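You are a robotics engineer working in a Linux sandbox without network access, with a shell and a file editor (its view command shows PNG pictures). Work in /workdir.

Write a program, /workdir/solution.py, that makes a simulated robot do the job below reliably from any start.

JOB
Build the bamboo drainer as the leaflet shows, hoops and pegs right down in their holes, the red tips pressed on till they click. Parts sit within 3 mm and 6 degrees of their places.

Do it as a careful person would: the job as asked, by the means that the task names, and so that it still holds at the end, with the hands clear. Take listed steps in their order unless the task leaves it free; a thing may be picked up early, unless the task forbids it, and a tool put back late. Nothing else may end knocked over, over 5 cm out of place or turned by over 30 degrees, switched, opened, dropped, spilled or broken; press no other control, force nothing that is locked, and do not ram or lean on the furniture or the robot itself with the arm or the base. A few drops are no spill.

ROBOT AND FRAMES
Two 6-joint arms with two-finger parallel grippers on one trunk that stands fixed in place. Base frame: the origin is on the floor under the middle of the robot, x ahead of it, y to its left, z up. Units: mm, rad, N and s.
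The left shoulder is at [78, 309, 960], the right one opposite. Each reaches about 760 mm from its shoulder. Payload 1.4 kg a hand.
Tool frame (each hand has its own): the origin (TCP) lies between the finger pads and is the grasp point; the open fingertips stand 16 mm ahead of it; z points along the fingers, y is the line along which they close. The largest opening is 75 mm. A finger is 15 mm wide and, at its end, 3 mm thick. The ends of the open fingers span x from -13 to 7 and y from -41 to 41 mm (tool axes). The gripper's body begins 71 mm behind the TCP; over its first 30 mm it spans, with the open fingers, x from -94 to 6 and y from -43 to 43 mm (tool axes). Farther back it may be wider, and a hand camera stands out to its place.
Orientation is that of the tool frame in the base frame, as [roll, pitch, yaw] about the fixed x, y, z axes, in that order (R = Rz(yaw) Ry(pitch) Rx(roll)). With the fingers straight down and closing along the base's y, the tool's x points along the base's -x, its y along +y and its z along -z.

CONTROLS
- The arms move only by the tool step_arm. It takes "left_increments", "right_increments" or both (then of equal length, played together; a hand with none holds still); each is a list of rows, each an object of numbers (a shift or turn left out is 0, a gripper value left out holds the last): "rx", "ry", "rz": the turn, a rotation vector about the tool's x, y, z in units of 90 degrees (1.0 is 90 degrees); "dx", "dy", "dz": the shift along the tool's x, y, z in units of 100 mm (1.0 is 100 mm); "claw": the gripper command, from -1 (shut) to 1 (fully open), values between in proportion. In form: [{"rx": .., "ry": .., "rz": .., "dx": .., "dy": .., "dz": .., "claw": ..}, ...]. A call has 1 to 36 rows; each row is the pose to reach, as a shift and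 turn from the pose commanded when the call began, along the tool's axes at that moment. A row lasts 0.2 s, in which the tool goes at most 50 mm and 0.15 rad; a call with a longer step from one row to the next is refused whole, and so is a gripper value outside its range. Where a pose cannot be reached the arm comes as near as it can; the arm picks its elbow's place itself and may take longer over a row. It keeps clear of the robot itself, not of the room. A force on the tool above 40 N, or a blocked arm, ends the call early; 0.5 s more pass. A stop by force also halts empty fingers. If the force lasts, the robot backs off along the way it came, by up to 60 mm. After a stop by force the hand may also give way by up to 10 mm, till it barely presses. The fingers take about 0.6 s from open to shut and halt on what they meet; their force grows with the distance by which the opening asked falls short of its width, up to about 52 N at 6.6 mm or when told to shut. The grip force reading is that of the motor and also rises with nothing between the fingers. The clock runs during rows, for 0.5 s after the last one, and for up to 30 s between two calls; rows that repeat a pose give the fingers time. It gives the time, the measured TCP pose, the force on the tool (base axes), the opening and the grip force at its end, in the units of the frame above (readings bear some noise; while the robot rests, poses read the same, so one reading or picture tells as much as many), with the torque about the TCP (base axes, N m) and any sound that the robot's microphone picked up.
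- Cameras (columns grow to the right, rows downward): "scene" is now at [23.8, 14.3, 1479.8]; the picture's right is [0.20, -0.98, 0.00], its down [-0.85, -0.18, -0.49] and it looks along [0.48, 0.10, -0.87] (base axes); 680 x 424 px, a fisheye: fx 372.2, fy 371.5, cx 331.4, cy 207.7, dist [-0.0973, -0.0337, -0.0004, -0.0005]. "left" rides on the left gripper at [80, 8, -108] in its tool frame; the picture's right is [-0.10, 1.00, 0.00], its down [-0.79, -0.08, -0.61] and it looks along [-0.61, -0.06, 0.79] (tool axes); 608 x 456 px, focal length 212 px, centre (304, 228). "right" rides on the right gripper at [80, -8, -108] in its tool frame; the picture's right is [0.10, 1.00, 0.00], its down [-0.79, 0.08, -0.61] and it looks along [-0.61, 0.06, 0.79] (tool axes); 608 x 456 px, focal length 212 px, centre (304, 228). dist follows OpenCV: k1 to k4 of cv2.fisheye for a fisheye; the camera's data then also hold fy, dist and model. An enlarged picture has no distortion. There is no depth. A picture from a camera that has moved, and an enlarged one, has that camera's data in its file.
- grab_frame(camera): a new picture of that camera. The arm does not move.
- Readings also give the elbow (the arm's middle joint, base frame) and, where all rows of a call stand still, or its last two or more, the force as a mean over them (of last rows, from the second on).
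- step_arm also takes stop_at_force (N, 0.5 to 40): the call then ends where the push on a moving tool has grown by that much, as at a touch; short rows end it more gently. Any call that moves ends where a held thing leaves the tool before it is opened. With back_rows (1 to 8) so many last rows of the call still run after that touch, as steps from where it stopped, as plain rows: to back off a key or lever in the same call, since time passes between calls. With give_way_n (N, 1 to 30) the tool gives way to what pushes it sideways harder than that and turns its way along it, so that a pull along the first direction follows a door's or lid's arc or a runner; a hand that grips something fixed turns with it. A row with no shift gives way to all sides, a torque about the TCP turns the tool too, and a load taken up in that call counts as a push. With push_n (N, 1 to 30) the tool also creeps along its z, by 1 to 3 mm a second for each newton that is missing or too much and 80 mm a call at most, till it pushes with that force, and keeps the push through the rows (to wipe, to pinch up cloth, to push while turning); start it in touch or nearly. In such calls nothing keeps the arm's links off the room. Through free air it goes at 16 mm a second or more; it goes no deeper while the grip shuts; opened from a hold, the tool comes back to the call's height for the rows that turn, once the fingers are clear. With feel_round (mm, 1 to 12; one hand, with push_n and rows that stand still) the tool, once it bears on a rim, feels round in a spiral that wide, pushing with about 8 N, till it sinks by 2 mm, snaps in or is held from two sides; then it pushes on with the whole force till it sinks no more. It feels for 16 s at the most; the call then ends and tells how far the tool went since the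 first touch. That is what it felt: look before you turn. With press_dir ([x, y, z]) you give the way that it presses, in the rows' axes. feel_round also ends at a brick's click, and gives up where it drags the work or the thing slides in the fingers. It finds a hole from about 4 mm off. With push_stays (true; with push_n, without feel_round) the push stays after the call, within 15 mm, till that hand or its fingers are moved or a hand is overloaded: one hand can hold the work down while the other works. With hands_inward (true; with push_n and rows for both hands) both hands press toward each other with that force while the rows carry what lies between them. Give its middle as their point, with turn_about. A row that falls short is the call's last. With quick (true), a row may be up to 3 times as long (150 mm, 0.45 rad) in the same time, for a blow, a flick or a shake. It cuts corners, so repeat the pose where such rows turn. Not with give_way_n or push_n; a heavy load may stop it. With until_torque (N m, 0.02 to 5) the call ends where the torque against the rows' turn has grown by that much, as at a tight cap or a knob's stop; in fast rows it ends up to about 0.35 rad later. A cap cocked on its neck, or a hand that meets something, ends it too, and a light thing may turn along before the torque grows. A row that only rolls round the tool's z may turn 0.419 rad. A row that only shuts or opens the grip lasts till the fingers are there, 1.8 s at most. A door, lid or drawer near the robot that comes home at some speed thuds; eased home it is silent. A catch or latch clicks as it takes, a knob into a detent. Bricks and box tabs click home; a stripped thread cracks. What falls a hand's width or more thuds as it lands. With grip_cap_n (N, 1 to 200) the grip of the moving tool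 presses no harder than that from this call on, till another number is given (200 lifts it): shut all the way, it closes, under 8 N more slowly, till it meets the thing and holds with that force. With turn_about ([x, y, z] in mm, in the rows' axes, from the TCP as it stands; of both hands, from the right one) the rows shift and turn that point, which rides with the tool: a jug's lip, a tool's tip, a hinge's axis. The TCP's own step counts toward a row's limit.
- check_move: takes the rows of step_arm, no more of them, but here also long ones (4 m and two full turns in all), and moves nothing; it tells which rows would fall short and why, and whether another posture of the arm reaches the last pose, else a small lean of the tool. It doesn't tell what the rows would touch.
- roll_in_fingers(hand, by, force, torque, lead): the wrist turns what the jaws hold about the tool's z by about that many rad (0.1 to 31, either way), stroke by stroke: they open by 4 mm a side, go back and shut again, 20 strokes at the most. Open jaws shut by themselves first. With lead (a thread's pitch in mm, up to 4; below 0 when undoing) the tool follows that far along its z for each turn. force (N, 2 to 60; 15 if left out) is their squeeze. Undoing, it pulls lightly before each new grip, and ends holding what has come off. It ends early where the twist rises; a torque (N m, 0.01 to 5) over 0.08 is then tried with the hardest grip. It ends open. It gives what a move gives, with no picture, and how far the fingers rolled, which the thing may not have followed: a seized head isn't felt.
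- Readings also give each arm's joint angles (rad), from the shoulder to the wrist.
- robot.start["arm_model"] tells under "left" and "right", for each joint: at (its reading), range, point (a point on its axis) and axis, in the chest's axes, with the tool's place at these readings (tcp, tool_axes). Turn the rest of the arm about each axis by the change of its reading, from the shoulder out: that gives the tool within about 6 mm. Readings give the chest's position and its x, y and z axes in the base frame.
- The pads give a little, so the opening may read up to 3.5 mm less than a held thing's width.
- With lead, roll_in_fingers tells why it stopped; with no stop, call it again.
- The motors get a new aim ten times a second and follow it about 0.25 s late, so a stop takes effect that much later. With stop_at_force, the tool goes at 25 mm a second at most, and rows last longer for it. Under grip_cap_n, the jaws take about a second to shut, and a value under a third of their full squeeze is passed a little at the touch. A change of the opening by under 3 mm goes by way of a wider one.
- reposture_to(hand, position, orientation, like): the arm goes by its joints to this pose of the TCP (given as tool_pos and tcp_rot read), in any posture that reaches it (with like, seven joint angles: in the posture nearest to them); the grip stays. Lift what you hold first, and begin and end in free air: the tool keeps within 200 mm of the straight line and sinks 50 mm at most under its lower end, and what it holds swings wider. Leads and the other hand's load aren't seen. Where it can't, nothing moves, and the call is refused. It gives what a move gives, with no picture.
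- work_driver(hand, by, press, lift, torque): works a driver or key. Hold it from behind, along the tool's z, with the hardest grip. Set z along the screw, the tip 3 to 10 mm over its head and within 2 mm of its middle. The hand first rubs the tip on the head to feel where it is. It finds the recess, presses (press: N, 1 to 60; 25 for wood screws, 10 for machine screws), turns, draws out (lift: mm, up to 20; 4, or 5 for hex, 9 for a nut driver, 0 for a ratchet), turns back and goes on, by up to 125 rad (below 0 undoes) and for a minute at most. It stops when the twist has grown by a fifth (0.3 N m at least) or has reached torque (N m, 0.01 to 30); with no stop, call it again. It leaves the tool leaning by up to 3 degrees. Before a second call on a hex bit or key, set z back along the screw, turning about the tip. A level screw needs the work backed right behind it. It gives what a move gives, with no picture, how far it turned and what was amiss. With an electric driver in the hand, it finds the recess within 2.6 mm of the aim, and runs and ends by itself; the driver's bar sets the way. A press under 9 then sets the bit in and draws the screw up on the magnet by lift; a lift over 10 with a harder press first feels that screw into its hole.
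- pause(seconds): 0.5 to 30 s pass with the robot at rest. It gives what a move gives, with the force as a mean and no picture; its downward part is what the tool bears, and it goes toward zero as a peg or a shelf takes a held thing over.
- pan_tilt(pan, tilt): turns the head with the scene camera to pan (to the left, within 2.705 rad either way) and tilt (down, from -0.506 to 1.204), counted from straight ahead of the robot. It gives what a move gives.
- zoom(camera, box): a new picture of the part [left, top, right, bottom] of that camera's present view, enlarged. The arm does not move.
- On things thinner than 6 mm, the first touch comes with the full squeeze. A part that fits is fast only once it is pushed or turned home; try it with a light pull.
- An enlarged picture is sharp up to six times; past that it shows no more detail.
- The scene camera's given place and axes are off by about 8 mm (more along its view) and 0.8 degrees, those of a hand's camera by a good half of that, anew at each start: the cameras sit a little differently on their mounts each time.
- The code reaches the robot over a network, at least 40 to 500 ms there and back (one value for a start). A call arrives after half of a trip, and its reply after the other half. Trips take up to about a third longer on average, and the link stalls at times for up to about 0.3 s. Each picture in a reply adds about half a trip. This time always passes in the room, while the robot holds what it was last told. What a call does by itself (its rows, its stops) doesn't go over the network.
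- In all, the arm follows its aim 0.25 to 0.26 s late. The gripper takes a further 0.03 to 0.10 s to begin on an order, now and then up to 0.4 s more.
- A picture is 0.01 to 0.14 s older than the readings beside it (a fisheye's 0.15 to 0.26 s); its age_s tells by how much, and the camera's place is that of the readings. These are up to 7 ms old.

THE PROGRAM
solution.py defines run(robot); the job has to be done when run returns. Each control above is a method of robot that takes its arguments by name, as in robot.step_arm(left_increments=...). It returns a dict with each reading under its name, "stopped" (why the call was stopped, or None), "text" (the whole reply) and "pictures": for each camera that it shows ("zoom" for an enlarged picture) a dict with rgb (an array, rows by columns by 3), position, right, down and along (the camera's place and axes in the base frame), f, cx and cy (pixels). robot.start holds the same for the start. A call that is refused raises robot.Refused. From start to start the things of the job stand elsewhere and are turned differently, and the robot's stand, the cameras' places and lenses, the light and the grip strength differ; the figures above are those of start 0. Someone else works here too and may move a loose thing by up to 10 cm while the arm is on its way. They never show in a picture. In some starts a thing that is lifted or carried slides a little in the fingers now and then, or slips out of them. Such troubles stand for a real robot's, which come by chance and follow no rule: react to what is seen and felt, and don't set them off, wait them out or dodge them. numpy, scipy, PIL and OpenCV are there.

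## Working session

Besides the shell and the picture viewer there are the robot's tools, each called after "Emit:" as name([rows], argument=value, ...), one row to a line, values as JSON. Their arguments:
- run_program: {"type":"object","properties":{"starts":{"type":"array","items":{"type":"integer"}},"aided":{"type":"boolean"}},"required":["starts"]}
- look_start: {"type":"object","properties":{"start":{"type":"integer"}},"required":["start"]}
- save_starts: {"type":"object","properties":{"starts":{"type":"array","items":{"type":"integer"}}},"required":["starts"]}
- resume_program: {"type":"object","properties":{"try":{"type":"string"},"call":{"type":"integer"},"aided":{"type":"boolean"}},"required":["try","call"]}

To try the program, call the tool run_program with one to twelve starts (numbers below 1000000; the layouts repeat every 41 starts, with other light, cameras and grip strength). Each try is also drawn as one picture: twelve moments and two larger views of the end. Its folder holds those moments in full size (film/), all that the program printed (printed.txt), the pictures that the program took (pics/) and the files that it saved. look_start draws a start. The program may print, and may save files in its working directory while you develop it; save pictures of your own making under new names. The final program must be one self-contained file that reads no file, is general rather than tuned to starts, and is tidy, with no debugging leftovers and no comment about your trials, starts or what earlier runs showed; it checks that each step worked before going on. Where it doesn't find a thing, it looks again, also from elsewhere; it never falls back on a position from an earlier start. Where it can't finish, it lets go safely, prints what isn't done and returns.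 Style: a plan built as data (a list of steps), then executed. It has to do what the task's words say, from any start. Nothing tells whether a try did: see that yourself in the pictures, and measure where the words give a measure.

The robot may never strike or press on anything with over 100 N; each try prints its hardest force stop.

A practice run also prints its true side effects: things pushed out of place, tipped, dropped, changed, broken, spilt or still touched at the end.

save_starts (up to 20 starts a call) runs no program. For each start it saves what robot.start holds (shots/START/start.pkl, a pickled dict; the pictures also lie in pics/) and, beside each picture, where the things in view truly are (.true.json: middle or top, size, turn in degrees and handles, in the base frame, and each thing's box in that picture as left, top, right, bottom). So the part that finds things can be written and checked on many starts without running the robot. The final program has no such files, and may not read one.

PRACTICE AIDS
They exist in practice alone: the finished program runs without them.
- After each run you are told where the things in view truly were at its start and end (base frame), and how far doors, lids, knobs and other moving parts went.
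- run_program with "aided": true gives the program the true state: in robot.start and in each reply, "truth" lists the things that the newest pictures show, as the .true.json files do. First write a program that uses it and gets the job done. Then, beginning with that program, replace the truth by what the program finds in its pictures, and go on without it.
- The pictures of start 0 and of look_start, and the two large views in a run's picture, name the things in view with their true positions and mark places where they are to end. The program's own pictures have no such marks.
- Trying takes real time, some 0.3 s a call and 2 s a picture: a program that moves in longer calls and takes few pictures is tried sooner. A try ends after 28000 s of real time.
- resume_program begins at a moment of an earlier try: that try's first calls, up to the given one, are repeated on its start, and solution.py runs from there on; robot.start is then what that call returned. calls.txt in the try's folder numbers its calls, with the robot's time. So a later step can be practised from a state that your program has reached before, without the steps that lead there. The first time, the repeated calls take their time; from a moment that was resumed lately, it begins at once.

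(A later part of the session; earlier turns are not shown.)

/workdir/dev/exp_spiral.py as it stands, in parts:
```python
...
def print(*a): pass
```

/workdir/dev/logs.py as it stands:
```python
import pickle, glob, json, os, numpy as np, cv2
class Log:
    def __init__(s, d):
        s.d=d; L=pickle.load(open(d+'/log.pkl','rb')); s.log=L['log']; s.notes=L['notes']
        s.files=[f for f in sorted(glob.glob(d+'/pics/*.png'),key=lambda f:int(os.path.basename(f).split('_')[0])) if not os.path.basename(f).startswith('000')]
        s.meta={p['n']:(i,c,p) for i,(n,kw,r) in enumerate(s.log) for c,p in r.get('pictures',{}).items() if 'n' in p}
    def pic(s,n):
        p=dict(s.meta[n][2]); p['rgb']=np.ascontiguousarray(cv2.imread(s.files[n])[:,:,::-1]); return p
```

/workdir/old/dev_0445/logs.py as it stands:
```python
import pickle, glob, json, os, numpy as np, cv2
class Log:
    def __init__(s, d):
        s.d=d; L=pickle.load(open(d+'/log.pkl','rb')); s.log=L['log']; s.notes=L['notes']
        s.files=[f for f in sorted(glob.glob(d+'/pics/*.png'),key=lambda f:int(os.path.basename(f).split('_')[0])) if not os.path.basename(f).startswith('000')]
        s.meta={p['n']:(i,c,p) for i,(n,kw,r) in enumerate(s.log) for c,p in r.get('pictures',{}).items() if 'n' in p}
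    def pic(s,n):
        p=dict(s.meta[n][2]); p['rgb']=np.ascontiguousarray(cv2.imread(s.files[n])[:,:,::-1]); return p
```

```bash
cd /workdir; cat dev/survey.py dev/calib.py dev/vision.py
```

```text
# ---------------------------------------------------------------- finding things

class Trouble(Exception):
    """A step did not go as it should."""


# A colour's range of (r - g) / (r + g) and of (g - b) / (g + b).
TINTS = {'red': ((0.27, 1.0), (-0.3, 0.4)), 'grey': ((-0.1, 0.1), (-0.12, 0.13)),
         'bamboo': ((0.07, 0.33), (0.2, 0.6))}
TABLE_GUESS = 220.0    # about how far the table lies under the shoulders
HEAD_POSES = ((0.0, 0.8), (0.25, 0.9), (-0.25, 0.9))    # pan and tilt
SHARP_ENOUGH = 1150.0  # focal length (px)
ASTRAY = 10.0          # so far beside or under its seat a part has missed it
SEARCH_AREAS, SEARCH_REACH = ((470, 330), (470, -330), (470, 0)), 240.0    # ahead of the chest and to its left


def around(points, margin):
    """The points, each shifted by the margin along every axis, both ways."""
    return (np.asarray(points, float)[:, None] + margin * np.vstack([np.eye(3), -np.eye(3)])).reshape(-1, 3)


def base_from_holes(view, level):
    """The pose of the bare base, lying about level at about that height, from the pattern of its holes."""
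    spots = dark_spots(view)
    on_board = view.on_level(spots[:, :2], level)
    area = spots[:, 2] * (np.linalg.norm(on_board - view.T[:3, 3], axis=1) / view.f) ** 2
    keep = (area > 6) & (area < 130)
    if keep.sum() < 8:
        return None
    pixels, seen, pattern = spots[keep, :2], on_board[keep] @ [1, 1j, 0], HOLES @ [1, 1j, 0]
    guesses = []
    for a, b in ((0, 7), (1, 6), (6, 11), (7, 9), (8, 11), (9, 10)):
        turn = (seen[:, None] - seen) / (pattern[a] - pattern[b])
        for i, j in np.argwhere(np.abs(np.abs(turn) - 1) < 0.25):
            middle = seen[i] - turn[i, j] * pattern[a]
            miss = np.abs((middle + turn[i, j] * pattern)[:, None] - seen)
            guesses.append((np.minimum(miss.min(1), 14).sum(), miss.argmin(1), miss.min(1) < 12,
                            upright([middle.real, middle.imag, level], np.angle(turn[i, j]))))
    for _, nearest, found, T in sorted(guesses, key=lambda guess: guess[0])[:6]:
        for tolerance in (6.0, 3.0, 1.5, 1.0):
            if found.sum() < 5:
                break
            nudge = least_squares(lambda x: (view.project(carry(nudged(T, x), HOLES[found]))
                                             - pixels[nearest[found]]).ravel(), np.zeros(6), loss='soft_l1').x
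            T = nudged(T, nudge)
            miss = np.linalg.norm(view.project(carry(T, HOLES))[:, None] - pixels, axis=2)
            nearest, found = miss.argmin(1), miss.min(1) < tolerance
        if found.sum() >= 9 and T[2, 2] > 0.95:
            return T
    return None


def tint_masks(view):
    light, red, yellow = cv2.split(view.tones)
    green = light + (yellow - red) / 3
    shares = np.dstack([red / (2 * green + red + 6), yellow / (2 * green - yellow + 6)])
    return {name: cv2.dilate(cv2.inRange(shares, *zip(*ranges)), np.ones((5, 5), np.uint8)) > 0
            for name, ranges in TINTS.items()}


def edge_maps(view, count=12):
    """For each of so many directions, how clearly an edge lies across it at or beside each pixel."""
    across, down = (cv2.Sobel(view.tones, cv2.CV_32F, *order) / 8 for order in ((1, 0), (0, 1)))
    whole, faint = (across ** 2 + down ** 2).sum(2), 1.5 * FAINT_EDGE * (view.tones[..., 0] + 12)
    parts = [((np.cos(angle) * across + np.sin(angle) * down) ** 2).sum(2) for angle in np.arange(count) * np.pi / count]
    return np.array([cv2.dilate(((part / (whole + 1e-6)) ** 6 * part / (part + faint ** 2)).astype(np.float32),
                                np.ones((3, 3), np.uint8)) for part in parts])


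def likely_poses(view, solids, probes, spots, attitudes, known):
    """Poses, each one of the attitudes at one of the spots, at which the picture shows the solids' outline
    and the probes' colours, apart from the known bodies.  Gives each with its rating."""
    free = ~view.covered(known)
    tints, edges = {name: mask & free for name, mask in tint_masks(view).items()}, edge_maps(view) * free

    def looked_up(points):
        return tuple(np.moveaxis(np.clip(view.project(points), 0, view.size - 1).astype(int), -1, 0)[::-1])

    rated, middle = [], spots.mean(0)
    for i, T in enumerate(attitudes):
        near, misses = spots, np.zeros(len(spots))
        for tint, point in probes:
            misses += ~tints[tint][looked_up(carry(T, point) + near)]
            near, misses = near[misses <= len(probes) / 4], misses[misses <= len(probes) / 4]
        points, _, normals, _ = view.outline(Body(solids, shifted(T, middle)), apart=5.0)
        slant = np.round(np.arctan2(normals[:, 1], normals[:, 0]) * len(edges) / np.pi).astype(int) % len(edges)
        for count, kept in ((24, 300), (120, 30)):
            some = np.linspace(0, len(points) - 1, min(len(points), count)).astype(int)
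            rating = edges[(slant[some], *looked_up(points[some] - middle + near[:, None]))].sum(1) / max(len(some), 1)
            best = np.argsort(-rating)[:kept * (1 + 10 // len(attitudes))]
            near, rating = near[best], rating[best]
        rated.append(np.c_[rating, near, np.full(len(near), i)])
    rated, poses = np.vstack(rated), []
    while len(rated) and len(poses) < 5:
        best = rated[rated[:, 0].argmax()]
        poses.append((best[0], shifted(attitudes[int(best[4])], best[1:4])))
        rated = rated[np.linalg.norm(rated[:, 1:3] - best[1:3], axis=1) > 12]
    return poses


class Thing:
    """Something on the table.  Its pose is given in its holder's frame, if it has a holder."""

    def __init__(self, kind, pose=None, holder=None):
        self.kind, self.pose, self.holder, self.contents = kind, pose, None, []
        self.last_spots, self.niches = [], []    # if it is lost: where it was, and where it may have dropped in
        self.is_fitted = False
        self.put(pose, holder)
        for part, *spot in kind.slots:
            Thing(part, upright(spot), self)

    def put(self, pose, holder=None):
        if self.holder:
            self.holder.contents.remove(self)
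        self.pose, self.holder = pose, holder
        if holder:
            holder.contents.append(self)

    @property
    def T(self):
        return self.holder.T @ self.pose if self.holder else self.pose

    def whole(self):
        """Its solids and those of its contents."""
        return self.kind.solids + [solid for part in self.contents for solid in placed(part.kind.solids, part.pose)]

    def probes(self):
        return [(self.kind.tint, point) for point in self.kind.probes] + [
            (part.kind.tint, carry(part.pose, point)) for part in self.contents for point in part.kind.probes]


class Bench:
    """The things on the table as the scene camera sees them.  It keeps still and fixes the frame of all poses."""

    def __init__(self, robot):
        self.robot, self.chest = robot, np.array(robot.start['chest position'])
        for pan, tilt in HEAD_POSES:
            robot.pan_tilt(pan=pan, tilt=tilt)
            robot.pause(seconds=0.5)
            self.lens = robot.grab_frame(camera='scene')['pictures']['scene']
            self.camera, self.views = told_pose(self.lens), []
            self.base = Thing(BASE, self.find_bare_base())
            if self.base.pose is not None:
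                break
        else:
            raise Trouble('the base is nowhere to be seen')
        self.table = self.base.T[2, 3] - BOARD_THICKNESS
        self.boards = [self.base] + [Thing(kind) for kind in PACKINGS]
        self.parts = [part for board in self.boards for part in board.contents] + [Thing(kind) for kind in LOOSE_PARTS]
        self.lifted = None

    @property
    def things(self):
        """What stands on its own."""
        return self.boards + [part for part in self.parts if not part.holder and part is not self.lifted]

    def view(self, points, margin):
        """An enlarged picture of the points; one taken since the last review serves if it is about as sharp."""
        lens, points = self.lens, around(points, margin)
        for view in self.views:
            pixels = view.project(points)
            if view.inside(pixels, -10).all() and (view.f > SHARP_ENOUGH or np.ptp(pixels, axis=0).max() > 400):
                return view
        seen = carry(inv(self.camera), points)
        K = np.array([[lens['f'], 0, lens['cx']], [0, lens['fy'], lens['cy']], [0, 0, 1]])
        pixels = cv2.fisheye.distortPoints((seen[:, :2] / seen[:, 2:])[None], K, np.array(lens['dist'], float))[0]
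        size = lens['rgb'].shape[1::-1]
        self.views.append(View(enlarged(self.robot, 'scene', pixels, size, (size[0], size[0])), self.camera))
        return self.views[-1]

    def find_bare_base(self):
        """The base's pose, or None.  Its level top corrects the camera's tilt."""
        level = self.chest[2] - TABLE_GUESS + BOARD_THICKNESS
        for ahead, aside in ((450, 0), (450, 250), (450, -250), (650, 0), (300, 0)):
            T = base_from_holes(self.view([[self.chest[0] + ahead, self.chest[1] + aside, level]], 290), level)
            self.views = []
            T = T if T is None else base_from_holes(self.view(carry(T, HOLES), 25), T[2, 3])
            self.views = []
            if T is not None:
                eye = frame(None, self.camera[:3, 3])
                levelling = nudged(eye, np.r_[0, 0, 0, np.cross(T[:3, 2], UP)]) @ inv(eye)
                self.camera, T = levelling @ self.camera, levelling @ T
                return upright(T[:3, 3], yaw_of(T))
        return None

    def bodies(self, but=()):
        """What is known to stand on the table, piece by piece."""
        return [Body(piece.kind.solids, piece.T) for thing in self.things if thing.pose is not None
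                for piece in [thing] + thing.contents if piece not in but]

    def sighting(self, thing, T, eye):
        """The pose near T at which the eye sees the thing, or None."""
        body = Body(thing.whole(), T)
        fit = align(eye.view(body.balls()[:, :3], 15.0), body, self.bodies([thing] + thing.contents),
                    doubt((2.5, 2.5, 0.3), (0.05, 0.05, 2.0)), tries=30)
        return upright(fit.T[:3, 3], yaw_of(fit.T)) if fit.support >= (0.7 if thing.kind.height else 0.55) else None

    def ground(self, points):
        """The height of what lies under the points: the table, the base or a packing."""
        heights = np.full(len(points), self.table)
        for board in self.boards:
            if board.pose is not None:
                over = np.abs(carry(inv(board.T), points)[:, :2]) < board.kind.solids[0].corners[-1, :2]
                heights[over.all(1)] = board.T[2, 3]
        return heights

    def search(self, thing, middles, reach, eye):
        """The pose at which the eye sees the thing standing within reach of these points, or None."""
        solids, found, line = thing.whole(), [], np.arange(-reach, reach, 2.5)
        radius = np.linalg.norm(Body(solids, np.eye(4)).balls()[:, :2], axis=1).max()
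        yaws = np.arange(0, 2 * np.pi / thing.kind.turns, 5.0 / radius if thing.kind.turns < ROUND else 1)
        for x, y in middles:
            view = eye.view([[x, y, self.table], [x, y, self.table + 80]], reach + 70)
            spots = np.stack(np.meshgrid(x + line, y + line, self.table), -1).reshape(-1, 3)
            spots[:, 2] = self.ground(spots) if thing.kind.height else self.table - solids[0].corners[0, 2]
            found += likely_poses(view, solids, thing.probes(), spots, upright([0, 0, 0], yaws),
                                  self.bodies([thing] + thing.contents))
        sightings = (self.sighting(thing, T, eye) for _, T in sorted(found, key=lambda pair: -pair[0])[:4])
        return next((T for T in sightings if T is not None), None)

    def find(self, thing):
        for pose, holder in thing.niches:
            if holder.pose is not None and self.sighting(thing, holder.T @ pose, self) is not None:
                return thing.put(pose, holder)
        for middles, reach in ((thing.last_spots, 130.0), (self.chest[:2] + SEARCH_AREAS, SEARCH_REACH)):
            if thing.pose is None:
                thing.put(self.search(thing, middles, reach, self))

    def review(self):
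        """Brings all poses up to date.  What is seen nowhere has the pose None."""
        self.views, things = [], [thing for thing in self.things if thing.probes()]
        for thing in things:
            if thing.pose is not None:
                thing.last_spots, thing.niches = [thing.pose[:2, 3]], []
                thing.put(self.sighting(thing, thing.pose, self))
        for thing in things:
            if thing.pose is None:
                self.find(thing)
        if self.base.pose is None:
            raise Trouble('the base is nowhere to be seen')

    def lift(self, part):
        self.lifted = part
        part.put(None)

    def lose(self, part, spot, niches):
        """Takes in that the part has got away at that spot, perhaps into one of the niches (pose, holder)."""
        self.lifted, part.last_spots, part.niches = None, [spot[:2]], niches
        part.put(None)

    def parts_at(self, step, kind):
        """The parts of that kind that stand on the base in line with the step's spot: one or none."""
        return [part for part in self.base.contents
                if part.kind is kind and np.linalg.norm(part.pose[:2, 3] - step.spot[:2]) < ASTRAY]

    def seat(self, arm, step):
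        inside = self.parts_at(step, step.kind) + (self.parts_at(step, step.host) if step.kind is TIP else [])
        return Site(arm.model, step.kind, self.base.T @ frame(None, step.spot), step.kind.travel,
                    self.obstacles(inside), self.base.T[2, 3])

    def stand(self, arm, part):
        floor = self.ground(part.T[None, :3, 3])[0]
        depth = part.kind.travel if part.holder is self.base else max(floor - part.T[2, 3], 0.0)
        return Site(arm.model, part.kind, part.T, depth, self.obstacles([part]), floor)

    def obstacles(self, but):
        return [Body([RING], self.base.T)] + self.bodies(self.boards + but)

    def ceiling(self):
        """A height that is clear of everything on the table."""
        balls = np.vstack([body.balls() for body in self.bodies()])
        return (balls[:, 2] + balls[:, 3]).max() + HEADROOM


# ---------------------------------------------------------------- getting to know an arm

FIXES = 8
CHANCE = np.random.default_rng(0)
FINGER_OUTLINE = np.array([(6.5, 45.3, -10.0), (6.5, 40.7, 15.5), (6.5, 39.8, 16.6), (6.5, 37.6, 15.2),
                           (-3.7, 37.5, 15.2), (-16.5, 37.5, 1.5), (-24.0, 37.5, -10.0)])    # of an open finger
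FINGERTIPS = FINGER_OUTLINE[2] * [[1, 1, 1], [1, -1, 1]]


def lookouts(model, base, ceiling, count):
    """Joint angles, far apart, at which the hand keeps well above the table and sees the base's holes."""
    toward = np.arctan2(*(base[:3, 3] - model.root)[1::-1])
    q = CHANCE.uniform([toward - 0.7, -0.2, -0.9, -1.5, -0.7, -1.0], [toward + 0.9, 1.0, 0.6, -0.15, 0.7, 1.0],
                       (20000, 6))
    q[:, 0] = toward + (q[:, 0] - toward) * np.sign(model.root[1])
    tools, holes = model.forward(q), carry(base, HOLES)
    seen = carry(inv(tools @ model.mount), holes)
    height = carry(tools, model.mount[:3, 3])[:, 2] - base[2, 3]
    good = ((np.abs(seen[..., :2]) < 0.8 * HAND_VIEW * seen[..., 2:]).all((1, 2))
            & (np.linalg.norm(seen, axis=2).max(1) < np.minimum(520, 2.1 * height))
            & (tools[:, 0, 3] > model.root[0] + 190) & (tools[:, 0, 3] < base[0, 3] + 60))
    hand = model.shell[:-2] + fingers(FULL_OPENING)
    q = np.array([angles for angles, T in zip(q[good][:400], tools[good])
                  if lowest(hand + model.shell[-1:], T) > ceiling
                  and hidden([Body(hand, T)], carry(T, model.mount[:3, 3]), holes).sum() <= 1]).reshape(-1, 6)
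    chosen = list(q[np.argsort(np.linalg.norm(q - q.mean(0), axis=1))[:1]])
    while 0 < len(chosen) < count:
        chosen.append(q[np.linalg.norm(q[:, None] - chosen, axis=2).min(1).argmax()])
    return chosen


def mount_from_fingers(views, mount):
    """The camera's pose in the tool frame, from like pictures of the open fingers before different things; or None."""
    lines = [line for outline in (FINGER_OUTLINE, FINGER_OUTLINE * [1, -1, 1]) for line in zip(outline, outline[1:])]
    blend = {'rgb': np.mean([view.rgb for view in views], 0), 'f': views[0].f,
             **dict(zip(('cx', 'cy'), views[0].centre))}
    fit = align(View(blend, mount), Body([Block(PALM[0].corners, lines)], np.eye(4)), [],
                np.kron(np.eye(2), mount[:3, :3]) @ doubt((4.0, 4.0, 8.0), 0.5), mount[:3, 3], tries=600)
    return inv(fit.T) @ mount if fit.support > 0.85 else None


def calibrate(arm, bench):
    """Looks at the bare base from several postures to learn where the camera and the fingers truly are."""
    arm.model = model = Model(arm.robot.start, arm.side)
    base, ceiling, finger_views, mount = bench.base.T, bench.ceiling() + 40.0, [], None
    for q in lookouts(model, base, ceiling, 2 * FIXES):
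        arm.travel(q, ceiling, opening=FULL_OPENING)
        arm.drive([arm.aim])
        view = arm.view(carry(base, HOLES), 25.0 + 45.0 / (1 + len(model.fixes)))
        seen = base_from_holes(view, base[2, 3])
        if seen is not None:
            model.learn(arm.q, base @ inv(seen) @ view.T)
        if mount is None:
            finger_views.append(arm.view(carry(arm.tool, FINGERTIPS), 22.0))
            mount = mount_from_fingers(finger_views, model.told_mount) if len(finger_views) >= 4 else None
        if mount is not None:
            model.mount, model.shell = mount, PALM + [camera_housing(mount)]
            if len(model.fixes) >= FIXES:
                break
    arm.park(ceiling)
    bench.review()
    if mount is None or len(model.fixes) < FIXES:
        raise Trouble(f'the {arm.side} hand could not make out the base or its own fingers')
    if np.abs(carry(bench.base.T, HOLES) - carry(base, HOLES)).max() > 5.0:
        raise Trouble('the base has been moved')


# ---------------------------------------------------------------- pictures

FAINT_EDGE = 0.015     # change of brightness per pixel, as a share, that counts as half an edge
EDGE_SAMPLES = 40      # how many edge points count as independent
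MOST_ZOOM = 5.5


class View:
    """An enlarged picture and the pose of the camera that took it."""

    def __init__(self, picture, T):
        self.rgb, self.T = picture['rgb'], T
        self.f, self.centre = picture['f'], np.array([picture['cx'], picture['cy']])
        self.size = np.array(self.rgb.shape[1::-1])
        r, g, b = cv2.split(cv2.GaussianBlur(self.rgb.astype(np.float32), (0, 0), 0.7))
        self.tones = np.dstack([(r + g + b) / 3, r - g, g - b])

    def project(self, points, T=None):
        c = carry(inv(self.T if T is None else T), points)
        return c[..., :2] / np.maximum(c[..., 2:], 1e-3) * self.f + self.centre

    def on_level(self, pixels, z):
        """Where the pixels' rays meet the level z."""
        rays = np.c_[(pixels - self.centre) / self.f, np.ones(len(pixels))] @ self.T[:3, :3].T
        return self.T[:3, 3] + rays * (z - self.T[2, 3]) / np.minimum(rays[:, 2:], -1e-6)

    def inside(self, pixels, border=0):
        return ((pixels > border) & (pixels < self.size - border)).all(-1)

    def outline(self, body, others=(), apart=7.0):
        """The body's edge points that show in the picture: points, pixels, picture normals, swelling."""
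        eye = self.T[:3, 3]
        points, tangents, swelling = body.edges(eye, apart * np.linalg.norm(body.T[:3, 3] - eye) / self.f)
        pixels = self.project(points)
        keep = self.inside(pixels, 5) & (np.abs((unit(points - eye) * tangents).sum(1)) < 0.985)
        keep[keep] = ~hidden([body, *others], eye, points[keep])
        points, pixels = points[keep], pixels[keep]
        along = unit(self.project(points + 0.05 * tangents[keep]) - pixels)
        return points, pixels, along[:, ::-1] * [1, -1], swelling[keep]

    def covered(self, bodies):
        """A mask of the pixels that the bodies' rods take up."""
        mask = np.zeros(self.rgb.shape[:2], np.uint8)
        for body in bodies:
            for solid in body.solids:
                pixels = self.project(Body([solid], body.T).edges(self.T[:3, 3], 3.0)[0])
                if solid.reach < 100 and len(pixels):
                    cv2.fillConvexPoly(mask, cv2.convexHull(pixels.astype(np.int32)), 1)
        return cv2.dilate(mask, np.ones((5, 5), np.uint8)) > 0

    def crossings(self, pixels, normals, reach):
        """The edges that cross each normal within reach: offsets (px) and weights, n by k."""
        offsets = np.arange(-reach - 3, reach + 4, dtype=np.float32)
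        line = pixels[:, None] + offsets[:, None] * normals[:, None] - 0.5
        tones = 0.0
        for aside in (-3.0, -1.5, 0.0, 1.5, 3.0):
            spot = (line + aside * normals[:, None, ::-1] * [1, -1]).astype(np.float32)
            tones = tones + cv2.remap(self.tones, spot, None, cv2.INTER_LINEAR, borderMode=cv2.BORDER_REPLICATE) / 5
        slope = np.linalg.norm(tones[:, 2:] - tones[:, :-2], axis=2) / 2
        before, here, after = slope[:, :-2], slope[:, 1:-1], slope[:, 2:]
        peak = (here > before) & (here >= after)
        weight = peak * here ** 2 / (here ** 2 + (FAINT_EDGE * (tones[:, 2:-2, 0] + 12.0)) ** 2)
        place = offsets[2:-2] + 0.5 * (after - before) / np.maximum(2 * here - before - after, 1e-9) * peak
        best = np.argsort(-weight, axis=1)[:, :2 + reach // 4]
        return np.take_along_axis(place, best, 1), np.take_along_axis(weight, best, 1)

    def leverage(self, points, normals, pivot):
        """How far each edge point moves along its normal (px) for a nudge about the pivot."""
        c = carry(inv(self.T), points)
        pull = np.c_[normals, -(normals * c[:, :2]).sum(1) / c[:, 2]] * self.f / c[:, 2:] @ self.T[:3, :3].T
        return np.c_[pull, np.cross(points - pivot, pull)]


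def told_pose(picture):
    u, _, v = np.linalg.svd(np.array([picture['right'], picture['down'], picture['along']]).T)
    return frame(u @ v, picture['position'])


def enlarged(robot, camera, pixels, whole, shape):
    """A picture of the part of the camera's view that holds the pixels; shape is its size at no zoom."""
    whole, shape = np.array(whole, float), np.array(shape, float)
    low, high = np.clip(pixels.min(0), 0, whole), np.clip(pixels.max(0), 0, whole)
    size = shape * np.clip(((high - low) / shape).max(), 1 / MOST_ZOOM, (whole / shape).min())
    corner = np.clip((low + high - size) / 2, 0, whole - size)
    return robot.zoom(camera=camera, box=[int(round(v)) for v in (*corner, *(corner + size))])['pictures']['zoom']


def doubt(shift, turn):
    """The likely nudges of a pose, as columns: so many mm along and degrees about its axes."""
    return np.diag(np.r_[np.broadcast_to(shift, 3), np.radians(np.broadcast_to(turn, 3))])


def joined(*doubts):
    u, s, _ = np.linalg.svd(np.hstack(doubts))
    return u * s


Fit = namedtuple('Fit', 'T support count spread')


def align(view, body, others, likely, pivot=(0, 0, 0), tries=150, swell=0.08):
    """The pose near the body's at which its edges lie best on those in the picture.

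    likely: the likely nudges about the pivot, both in the body's frame; others may hide it; its rods may
    look thicker or thinner by swell.  Gives the pose, the share of edge points that lie on an edge, their
    number, and the nudges that are still likely."""
    axes = np.kron(np.eye(2), body.T[:3, :3])
    centre = frame(None, carry(body.T, pivot))
    state, chance = np.zeros(7), np.random.default_rng(0)

    def posed():
        return nudged(centre, axes @ likely @ state[:6]) @ inv(centre) @ body.T

    for play, count in ((1e3, tries), (3.0, tries // 2), (1e-3, 0), (1e-3, 0)):
        points, pixels, normals, swelling = view.outline(body.at(posed()), others)
        if len(points) < 8:
            return Fit(body.T, 0.0, len(points), likely)
        J = view.leverage(points, normals, carry(posed(), pivot))
        J = np.c_[J @ axes @ likely, swell * (J[:, :3] * swelling).sum(1)]
        scatter = np.linalg.cholesky(np.linalg.inv(J.T @ J / (len(J) * play ** 2) + np.eye(7)))
        typical = np.percentile(np.linalg.norm(J @ scatter, axis=1), 80)
        offsets, weights = view.crossings(pixels + state[6] * J[:, 6:] * normals, normals,
                                          int(np.clip(3 * typical + 4, 4, 70)))
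        steps = np.vstack([np.zeros(7), 1.2 * chance.normal(size=(count, 7)) @ scatter.T])
        worth = min(1.0, EDGE_SAMPLES / len(J))
        for width in np.geomspace(max(typical / 3, 1.5), 1.2, 8):
            merit = weights * np.exp(-0.5 * ((offsets - (steps @ J.T)[..., None]) / width) ** 2)
            targets, merit = offsets[np.arange(len(J)), merit.argmax(2)], merit.max(2)
            rating = worth * merit.sum(1) - 0.25 * ((state + steps) ** 2).sum(1)
            firmness = 2 * worth * merit / width ** 2
            H = (firmness[:, None] * J.T) @ J + np.eye(7)
            steps = np.linalg.solve(H, ((firmness * targets) @ J - state)[..., None])[..., 0]
            best = np.argsort(-rating)[:max(1, int(len(steps) * 0.7))]
            steps = steps[best]
        state = state + steps[0]
    spread = likely @ np.linalg.cholesky(np.linalg.inv(H[best[0]])[:6, :6])
    return Fit(posed(), merit[best[0]].mean(), len(J), spread)


def dark_spots(view):
    """The middles and areas (px) of small dark spots on bright wood."""
    red = view.rgb[:, :, 0].astype(np.float32)
    ground = cv2.morphologyEx(red, cv2.MORPH_CLOSE, np.ones((51, 51), np.uint8))
    count, labels, stats, _ = cv2.connectedComponentsWithStats((red < 0.6 * ground).astype(np.uint8))
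    spots = []
    for i, (x, y, w, h, area) in enumerate(stats):
        if area < 8 or max(w, h) > 50 or min(x, y) < 5 or x + w > view.size[0] - 5 or y + h > view.size[1] - 5:
            continue
        patch = np.s_[y - 5:y + h + 5, x - 5:x + w + 5]
        away = cv2.distanceTransform((labels[patch] != i).astype(np.uint8), cv2.DIST_L2, 3)
        wood = view.rgb[patch][(away > 2.5) & (away <= 5)].astype(float)
        r, g, b = np.median(wood, 0)
        if r > 1.15 * b and g > 0.55 * r and wood[:, 0].std() < 0.1 * r and red[patch][away == 0].min() < 0.7 * r:
            share = np.clip((1 - red[patch] / r) * 2 - 0.3, 0, 1) * (away <= 2.5)
            rows, columns = np.indices(share.shape)
            spots.append([(columns * share).sum() / share.sum() + x - 4.5,
                          (rows * share).sum() / share.sum() + y - 4.5, share.sum()])
    return np.array(spots).reshape(-1, 3)
```

```bash
cd /workdir; cat dev/solids.py dev/dbg.py dev/rec.py dev/build.sh
```

```text
# ---------------------------------------------------------------- solids

def span(low, high, start, pace):
    """The stretch of t over which start + t * pace lies between low and high."""
    pace = np.where(np.abs(pace) < 1e-9, 1e-9, pace)
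    a, b = (low - start) / pace, (high - start) / pace
    return np.minimum(a, b), np.maximum(a, b)


def spaced(length, step):
    count = max(1, int(round(length / step)))
    return (np.arange(count) + 0.5) / count


class Rod:
    """A round rod or tube from a to b; rims names the ends ('a', 'b') that show an edge.
    At a bend, the rims show only where they are part of the outline."""
    swells = np.array([1.0, 1.0, 0.0])

    def __init__(self, a, b, radius, bore=0.0, rims='', radius_b=None, bend=False):
        a, b = np.asarray(a, float), np.asarray(b, float)
        z = unit(b - a)
        x = unit(np.cross([0.3, 0.9, 0.1], z))
        self.T = frame(np.array([x, np.cross(z, x), z]).T, a)
        self.length, self.bore, self.rims, self.bend = np.linalg.norm(b - a), bore, rims, bend
        self.radii = (radius, radius if radius_b is None else radius_b)
        self.middle, self.reach = (a + b) / 2, np.hypot(self.length / 2, max(self.radii))

    def distance(self, p):
        out = np.hypot(p[..., 0], p[..., 1])
        out = np.maximum(out - max(self.radii), self.bore - out if self.bore else -np.inf)
        along = np.abs(p[..., 2] - self.length / 2) - self.length / 2
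        return np.hypot(np.maximum(out, 0), np.maximum(along, 0)) + np.minimum(np.maximum(out, along), 0)

    def balls(self):
        """Balls (x, y, z, radius) that stand in for it."""
        radius = max(self.radii)
        if self.bore:
            angle, z = np.meshgrid(2 * np.pi * spaced(2 * np.pi * radius, 8), np.linspace(0, self.length, 6))
            return np.stack([radius * np.cos(angle), radius * np.sin(angle), z, 0 * z + 1], -1).reshape(-1, 4)
        inset = min(0.6 * radius, self.length / 2)
        z = np.linspace(inset, self.length - inset, 1 + int(np.ceil((self.length - 2 * inset) / max(radius, 6))))
        return np.c_[0 * z, 0 * z, z, 0 * z + radius]

    def hides(self, eye, p, skin):
        d = p - eye

        def within(radius):
            a, b = (d[:, :2] ** 2).sum(1) + 1e-12, d[:, :2] @ eye[:2]
            root = np.sqrt(np.maximum(b * b - a * (eye[:2] @ eye[:2] - radius ** 2), 0))
            return (-b - root) / a, (-b + root) / a

        first, last = span(skin, self.length - skin, eye[2], d[:, 2])
        enter, leave = within(min(self.radii) - skin)
        first, last = np.maximum(np.maximum(first, enter), 0), np.minimum(np.minimum(last, leave), 1)
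        if not self.bore:
            return first < last
        enter, leave = within(self.bore + skin)
        return (first < last) & ((first < enter) | (last > leave))

    def edges(self, eye, step):
        """Points and tangents of its outline and rims as seen from the eye."""
        points, tangents = [], []
        t = spaced(self.length, step)
        radius = self.radii[0] + t * (self.radii[1] - self.radii[0])
        slope = (self.radii[1] - self.radii[0]) / self.length
        away = np.hypot(eye[0], eye[1])
        for side in (-1, 1):
            cosine = np.clip((self.radii[0] + slope * eye[2]) / max(away, 1e-6), -1, 1)
            if abs(cosine) < 0.95 and self.length > 0.1:
                angle = np.arctan2(eye[1], eye[0]) + side * np.arccos(cosine)
                out = np.array([np.cos(angle), np.sin(angle), 0.0])
                points.append(radius[:, None] * out + np.outer(t * self.length, UP))
                tangents.append(np.tile(unit(UP + slope * out), (len(t), 1)))
        for end in self.rims:
            for r in filter(None, (self.radii[end == 'b'], self.bore)):
                angle = 2 * np.pi * spaced(max(2 * np.pi * r, 12 * step), step)
                if self.bend and abs(unit(eye)[2]) < 0.978:
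                    continue
                c, s = np.cos(angle), np.sin(angle)
                points.append(np.c_[r * c, r * s, np.full_like(c, self.length * (end == 'b'))])
                tangents.append(np.c_[-s, c, 0 * c])
        return np.vstack(points + [np.zeros((0, 3))]), np.vstack(tangents + [np.zeros((0, 3))])


class Block:
    """The convex hull of some corners; lines are the pairs of points between which it shows edges."""
    swells = np.zeros(3)

    def __init__(self, corners, lines=()):
        self.corners = corners = np.asarray(corners, float)
        self.T = np.eye(4)
        self.faces = np.unique(ConvexHull(corners).equations.round(6), axis=0)
        self.lines = np.asarray(lines, float)
        self.middle = (corners.min(0) + corners.max(0)) / 2
        self.reach = np.linalg.norm(corners - self.middle, axis=1).max()

    def distance(self, p):
        return (p @ self.faces[:, :3].T + self.faces[:, 3]).max(-1)

    def balls(self):
        points = np.vstack([self.corners, self.edges(None, 8.0)[0]])
        return np.c_[points, np.zeros(len(points))]

    def hides(self, eye, p, skin):
        first, last = span(-1e7, -skin, self.faces[:, :3] @ eye + self.faces[:, 3], (p - eye) @ self.faces[:, :3].T)
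        return np.maximum(first.max(1), 0) < np.minimum(last.min(1), 1)

    def edges(self, eye, step):
        points, tangents = [np.zeros((0, 3))], [np.zeros((0, 3))]
        for a, b in self.lines:
            t = spaced(np.linalg.norm(b - a), step)
            points.append(a + np.outer(t, b - a))
            tangents.append(np.tile(unit(b - a), (len(t), 1)))
        return np.vstack(points), np.vstack(tangents)


def box(xs, ys, zs, shown='top'):
    """A box; shown is 'top' for the edges of its top face, 'all' or None."""
    corners = np.array([[x, y, z] for x in xs for y in ys for z in zs], float)
    lines = [(a, b) for i, a in enumerate(corners) for b in corners[:i] if (a != b).sum() == 1
             and (shown == 'all' or shown == 'top' and a[2] == b[2] == zs[1])]
    return Block(corners, lines)


def placed(solids, T):
    """The solids of a frame T, in the frame that T is given in."""
    solids = [copy(solid) for solid in solids]
    for solid in solids:
        solid.T, solid.middle = T @ solid.T, carry(T, solid.middle)
    return solids


class Body:
    """Solids that keep together, at a pose."""

    def __init__(self, solids, T):
        self.solids, self.T = solids, T

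    def at(self, T):
        return Body(self.solids, T)

    def balls(self):
        found = [(self.T @ solid.T, solid.balls()) for solid in self.solids]
        return np.vstack([np.c_[carry(T, balls[:, :3]), balls[:, 3]] for T, balls in found])

    def edges(self, eye, step):
        """Edge points as seen from the eye, their tangents, and the way they go if the body is thicker."""
        found = []
        for solid in self.solids:
            T = self.T @ solid.T
            p, t = solid.edges(carry(inv(T), eye), step)
            found.append([carry(T, p), t @ T[:3, :3].T, unit(p * solid.swells) @ T[:3, :3].T])
        return [np.vstack(each) for each in zip(*found)]


def hidden(bodies, eye, points, skin=0.15):
    """Which points the bodies hide from the eye."""
    out = np.zeros(len(points), bool)
    rays = unit(points - eye)
    for body in bodies:
        for solid in body.solids:
            middle = carry(body.T, solid.middle) - eye
            near = np.flatnonzero(~out & (middle @ middle - np.maximum(rays @ middle, 0) ** 2 < solid.reach ** 2))
            if len(near):
                back = inv(body.T @ solid.T)
                out[near] = solid.hides(carry(back, eye), carry(back, points[near]), skin)
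    return out


def clearance(solids, poses, balls, enough=20.0):
    """For each pose of the solids, their least distance to the balls, up to enough."""
    points = carry(inv(poses), balls[:, :3])
    best = np.full(points.shape[:2], enough)
    for solid in solids:
        near = ((points - solid.middle) ** 2).sum(-1) < (solid.reach + enough + balls[:, 3]) ** 2
        distance = solid.distance(carry(inv(solid.T), points[near])) - balls[np.nonzero(near)[1], 3]
        best[near] = np.minimum(best[near], distance)
    return best.min(1)


def lowest(solids, poses):
    """For each pose of the solids, the height of their lowest point."""
    balls = Body(solids, np.eye(4)).balls()
    return (carry(poses, balls[:, :3])[..., 2] - balls[:, 3]).min(-1)


# ---------------------------------------------------------------- dev tracing
import traceback as _tb
_R = None; _T = []
def _say(*a): _T.append('%3d ' % len(_R.log) + ' '.join(str(x) for x in a))
def _f(v, n=1): return '[' + ' '.join('%.*f' % (n, x) for x in np.ravel(v)) + ']'
def _g(g): return _f(g[:3]) + _f(np.degrees(g[3:]))
_view_init = View.__init__
def _vi(self, picture, T): _view_init(self, picture, T); self.n = picture.get('n')
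View.__init__ = _vi
_align = align
def align(view, body, others, likely, pivot=(0, 0, 0), tries=150, swell=0.08):
    f = _align(view, body, others, likely, pivot, tries, swell)
    _R.note('fit', view.n, view.outline(body.at(f.T), others)[1].astype(np.float32), f.support, f.T, body.T, view.T)
    if tries > 100 and _H[0] is not None: _R.note('ctx', view.n, _H[0].kind.name, _H[0].arm.tool, _H[0].arm.opening, likely, pivot)
    if tries > 100:
        P = frame(None, pivot)
        _say('   fit pic', view.n, 'solids', len(body.solids), 'sup %.2f n %d' % (f.support, f.count), 'moved', _g(gap(body.T @ P, f.T @ P)))
    return f
def _wrap(cls, name, after=None, before=None):
    f = getattr(cls, name)
    def g(self, *a, **k):
        if before: before(self, *a, **k)
        r = f(self, *a, **k)
        if after: after(self, r, *a, **k)
        return r
    setattr(cls, name, g)
_H = [None, None]
def _off():
    h, seat = _H
    return _g(h.offset(seat)) if h is not None and h.held is not None and seat is not None else ''
def _lean(T): return '%.0f' % np.degrees(np.arccos(min(1, -T[2, 2])))
def _take(h): _H[:] = h, None; _say('TAKE', h.kind.name, _f(h.origin.T[:3, 3], 0), 'lean', _lean(h.grasp))
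_wrap(Handler, 'take', before=_take)
_wrap(Handler, 'fit_in', before=lambda h, step: _say('FIT', step.spot))
def _enter(h, seat, aside): _H[:] = h, seat; _say(' enter lean', _lean(h.arm.tool), _off())
_wrap(Handler, 'enter', before=_enter)
def _truth(h):
    t = next((r['truth'] for _, _, r in _R.log[::-1] if 'truth' in r), None)
    if not t or h.held is None: return ''
    me = carry(h.arm.tool @ h.held.T, h.kind.height / 2 * UP); key = h.kind.name.split()[-1]
    mine = [x for x in t if x['name'].split()[-1] == key]
    if not mine: return ''
    x = min(mine, key=lambda x: np.linalg.norm(x['centre'] - me))
    b = _R.start['truth']; b = next((y for y in b if y['name'] == 'drainer base'), None)
    if b is None: return ''
    c = np.array(b['centre']) + [0, 0, 7]; seen = h.as_seen(h.bench.base.T)
    T = seen @ inv(frame(h.bench.base.T[:3, :3], c))
    return 'ERR ' + _f(me - carry(T, x['centre'])) + ' tilt true %s mine %.0f' % (x['tilt'], np.degrees(np.arccos(min(1, (h.arm.tool @ h.held.T)[2, 2]))))
_wrap(Handler, 'look', after=lambda h, r, *a, **k: h.held is not None and _say('  look', _off(), _truth(h)))
_wrap(Arm, 'settle', after=lambda a, r, goal, point, *x, **k: _say('  settle', r, _g(gap(goal @ frame(None, point), a.tool @ frame(None, point)))))
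_wrap(Arm, 'go', after=lambda a, r, *x, **k: _off() and _say('  go', _off(), 'F', _f(a.reply[a.side + '_force'], 0)))
_wrap(Arm, 'wriggle', after=lambda a, r, *x, **k: _say('  wriggle', _off(), 'F', _f(a.reply[a.side + '_force'], 0)))
_wrap(Arm, 'bear', after=lambda a, r, q, lag, p, force: _say('  bear', force, _off(), 'F', _f(a.reply[a.side + '_force'], 0)))
_wrap(Arm, 'set_opening', after=lambda a, r, *x, **k: _say('  opening', a.opening, 'grip', a.reply[a.side + '_grasp_force']))
_wrap(Handler, 'seen_in_place', after=lambda h, r, view, seat: _say(' SEEN', h.kind.name, None if r is None else _g(gap(seat, r))))
_wrap(Handler, 'put_back', before=lambda h: _say(' PUT BACK'))
def _tr(self, *a): Exception.__init__(self, *a); _R and _say(' retreat Trouble:', *a)
Trouble.__init__ = _tr
def _read(a, r, reply):
    t = [l for l in reply['text'].split('\n') if l and not l.startswith(('left', 'right', 'time', 'chest', 'head', 'stops so far'))]
    if _R and len(_R.log) > 1 and (t or reply.get('stopped')): _say('  !!', t, reply.get('stopped'))
_wrap(Arm, 'read', after=_read)
work = run
def run(robot):
    global _R
    _R = Rec(robot)
    try:
        work(_R)
    except Exception:
        _say(_tb.format_exc()[-1500:]); print(_T[-1].strip().split('\n')[-1])
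    finally:
        _R.save(); open('trace.txt', 'w').write('\n'.join(_T) + '\n')


# ---------------------------------------------------------------- dev recorder
import pickle as _pk, time as _tm
class Rec:
    def __init__(self, robot):
        self._r = robot; self.start = robot.start; self.Refused = robot.Refused; self.log = []; self.npic = 0; self.notes = []
        self.log.append(('start', {}, self._strip(robot.start, False)))
    def _strip(self, r, count=True):
        o = {k: v for k, v in r.items() if k != 'pictures'}
        o['pictures'] = {}
        for c, p in r.get('pictures', {}).items():
            o['pictures'][c] = {k: v for k, v in p.items() if k != 'rgb'}
            if count:
                o['pictures'][c]['n'] = p['n'] = self.npic; self.npic += 1
        return o
    def __getattr__(self, name):
        f = getattr(self._r, name)
        def call(**kw):
            try:
                r = f(**kw)
            except self.Refused as e:
                self.log.append((name, kw, {'refused': str(e)})); raise
            self.log.append((name, kw, self._strip(r)))
            return r
        return call
    def note(self, *a):
        self.notes.append((len(self.log) - 1,) + a)
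    def save(self):
        _pk.dump({'log': self.log, 'notes': self.notes}, open('log.pkl', 'wb'))
#!/bin/bash
cd /workdir; for f in $(cat dev/order.txt) "$@"; do cat dev/$f.py; done > solution.py; python3 -c "import runpy; runpy.run_path('solution.py')"
```

```bash
cd /workdir; grep -n "TAKE\|PUT BACK\|Trouble\|SEEN\|FIT" runs/025_start10/trace.txt | head -40; python3 - <<'E'
import sys; sys.path.insert(0,'dev')
from logs import Log
L=Log('025_start10')
t=[r['truth'] for _,_,r in L.log if 'truth' in r]
print(len(t), len(L.log)); print(t[-1][:3])
E
```

```text
3: 84 TAKE tall hoop [467 388 742] lean 10
11: 94 FIT (-106.15, 0.0, -18.0)
47:136  retreat Trouble: the hand does not see the base where it was
49:141 FIT (-106.15, 0.0, -18.0)
54:144  retreat Trouble: the hand does not see the tall hoop between its fingers
55:145  PUT BACK
60:165 TAKE tall hoop [481 301 741] lean 10
68:177 FIT (-106.15, 0.0, -18.0)
377:595  SEEN tall hoop [-0.1 -0.3 -0.1][0.1 0.2 0.1]
381:598  SEEN tall hoop [0.0 -0.0 -0.1][0.0 -0.0 -0.0]
382:603 TAKE long peg [590 -255 743] lean 40
390:613 FIT (4.65, 52.15, -16.0)
681:1042  SEEN long peg [-0.1 0.0 -1.6][-0.3 0.3 -0.0]
685:1045  SEEN long peg [-0.1 -0.0 -1.7][-0.4 0.7 0.0]
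686:1050 TAKE short peg [524 -264 743] lean 10
695:1065 FIT (4.65, -47.85, -16.0)
1004:1517  SEEN short peg [-0.0 -0.2 -0.9][-0.4 -0.5 0.0]
1008:1520  SEEN short peg [-0.1 0.1 1.8][0.1 0.6 -0.0]Traceback (most recent call last):
  File "<stdin>", line 3, in <module>
  File "/workdir/dev/logs.py", line 4, in __init__
    s.d=d; L=pickle.load(open(d+'/log.pkl','rb')); s.log=L['log']; s.notes=L['notes']
                         ~~~~^^^^^^^^^^^^^^^^^^^
FileNotFoundError: [Errno 2] No such file or directory: '025_start10/log.pkl'
```

```bash
cd /workdir; cat dev/logs.py dev/lib.py dev/sum.py dev/tr.sh dev/err.py dev/ov.py dev/order.txt dev/ed.py
```

```text
import pickle, glob, json, os, numpy as np, cv2
class Log:
    def __init__(s, d):
        s.d=d; L=pickle.load(open(d+'/log.pkl','rb')); s.log=L['log']; s.notes=L['notes']
        s.files=[f for f in sorted(glob.glob(d+'/pics/*.png'),key=lambda f:int(os.path.basename(f).split('_')[0])) if not os.path.basename(f).startswith('000')]
        s.meta={p['n']:(i,c,p) for i,(n,kw,r) in enumerate(s.log) for c,p in r.get('pictures',{}).items() if 'n' in p}
    def pic(s,n):
        p=dict(s.meta[n][2]); p['rgb']=np.ascontiguousarray(cv2.imread(s.files[n])[:,:,::-1]); return p
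import os
_d=os.path.dirname(os.path.abspath(__file__))
for _f in open(_d+'/order.txt').read().split():
    exec(compile(open(f'{_d}/{_f}.py').read(),f'{_d}/{_f}.py','exec'),globals())
np.set_printoptions(suppress=True,precision=2,linewidth=170)
import sys,re,glob
for d in sorted(glob.glob('/workdir/runs/'+sys.argv[1]+'*')):
    out=[]; L=open(d+'/trace.txt').read().split('\n')
    for l in L:
        if 'TAKE' in l: out.append('\n  '+l.split()[0]+' '+l.split('TAKE')[1].split('[')[0].strip()+':')
        elif ' enter' in l: out.append('e'+l.split('lean')[1].split()[0])
        elif 'SEEN' in l:
            v=re.findall(r'-?\d+\.\d',l); out.append('(%s|%s,%s)'%(v[2],v[3],v[4]) if v else '(None)')
        elif '!!' in l: out.append(l.split()[0]+l.split('!!')[1][:150])
        elif 'retreat' in l and 'Trouble' in l: out.append(l.split()[0]+' T:'+l.split('Trouble:')[1])
    txt=' '.join(out)
    if len(sys.argv)>2: txt='\n'.join(x for x in txt.split('\n') if re.search(r" T:|None|\['|e\d+ .*e\d+ .*e\d+",x.replace("['heard: snap'] None","")))
    print(d.split('/')[-1],txt)
    if any('Traceback' in l for l in L): print('   ',' / '.join(x.strip() for x in L[-6:]))
#!/bin/bash
# tr.sh RUN from to : trace without fits
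awk -v a=$2 -v b=$3 '$1>=a && $1<=b' /workdir/runs/$1/trace.txt | grep -v "${4:-fit pic}" | cut -c1-120
import sys,re,glob,collections
rows=collections.defaultdict(list)
for d in sorted(glob.glob('/workdir/runs/'+sys.argv[1]+'*')):
    k=None
    for l in open(d+'/trace.txt'):
        if 'TAKE' in l: k=l.split('TAKE')[1].split('[')[0].strip(); n=0; err=None
        elif ' enter' in l: n+=1; lean=l.split('lean')[1].split()[0]
        elif 'ERR' in l and n==1 and err is None: err=l.split('ERR')[1].strip(); rows[k].append(cur:=[d[-2:].strip('t'),lean,err.replace('tilt true ','t').replace(' mine ','/'),1])
        if ' enter' in l and err is not None: cur[3]=n
for k,v in rows.items(): print(k,'; '.join('s%s L%s %s x%d'%tuple(r) for r in v))
# overlay: ov.py RUN out.png cols width pic...
import sys; sys.path.insert(0,'dev')
from logs import Log; from mont import mont; import cv2, numpy as np, glob
L=Log(glob.glob('runs/'+sys.argv[1]+'*')[0]); ims=[]
for n in sys.argv[5:]:
    raw=n.endswith('r'); n=int(n.rstrip('r')); im=L.pic(n)['rgb'].copy(); k=0
    for x in L.notes:
        if x[1]=='fit' and x[2]==n and not raw:
            for p in x[3]: cv2.circle(im,(int((p[0]-.5)*8),int((p[1]-.5)*8)),8,[(0,255,0),(0,255,255),(0,80,255),(255,0,255)][k%4],-1,cv2.LINE_AA,3)
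            k+=1
    cv2.putText(im,str(n),(5,30),0,.8,(255,255,0),2); ims.append(im)
mont(ims,sys.argv[2],int(sys.argv[3]),int(sys.argv[4]) or None,False)
head core solids vision parts hand planner survey arm calib skills job
def sub(f,a,b):
    f='/workdir/dev/'+f+'.py'; s=open(f).read(); assert s.count(a)==1,(f,a,s.count(a)); open(f,'w').write(s.replace(a,b))
```

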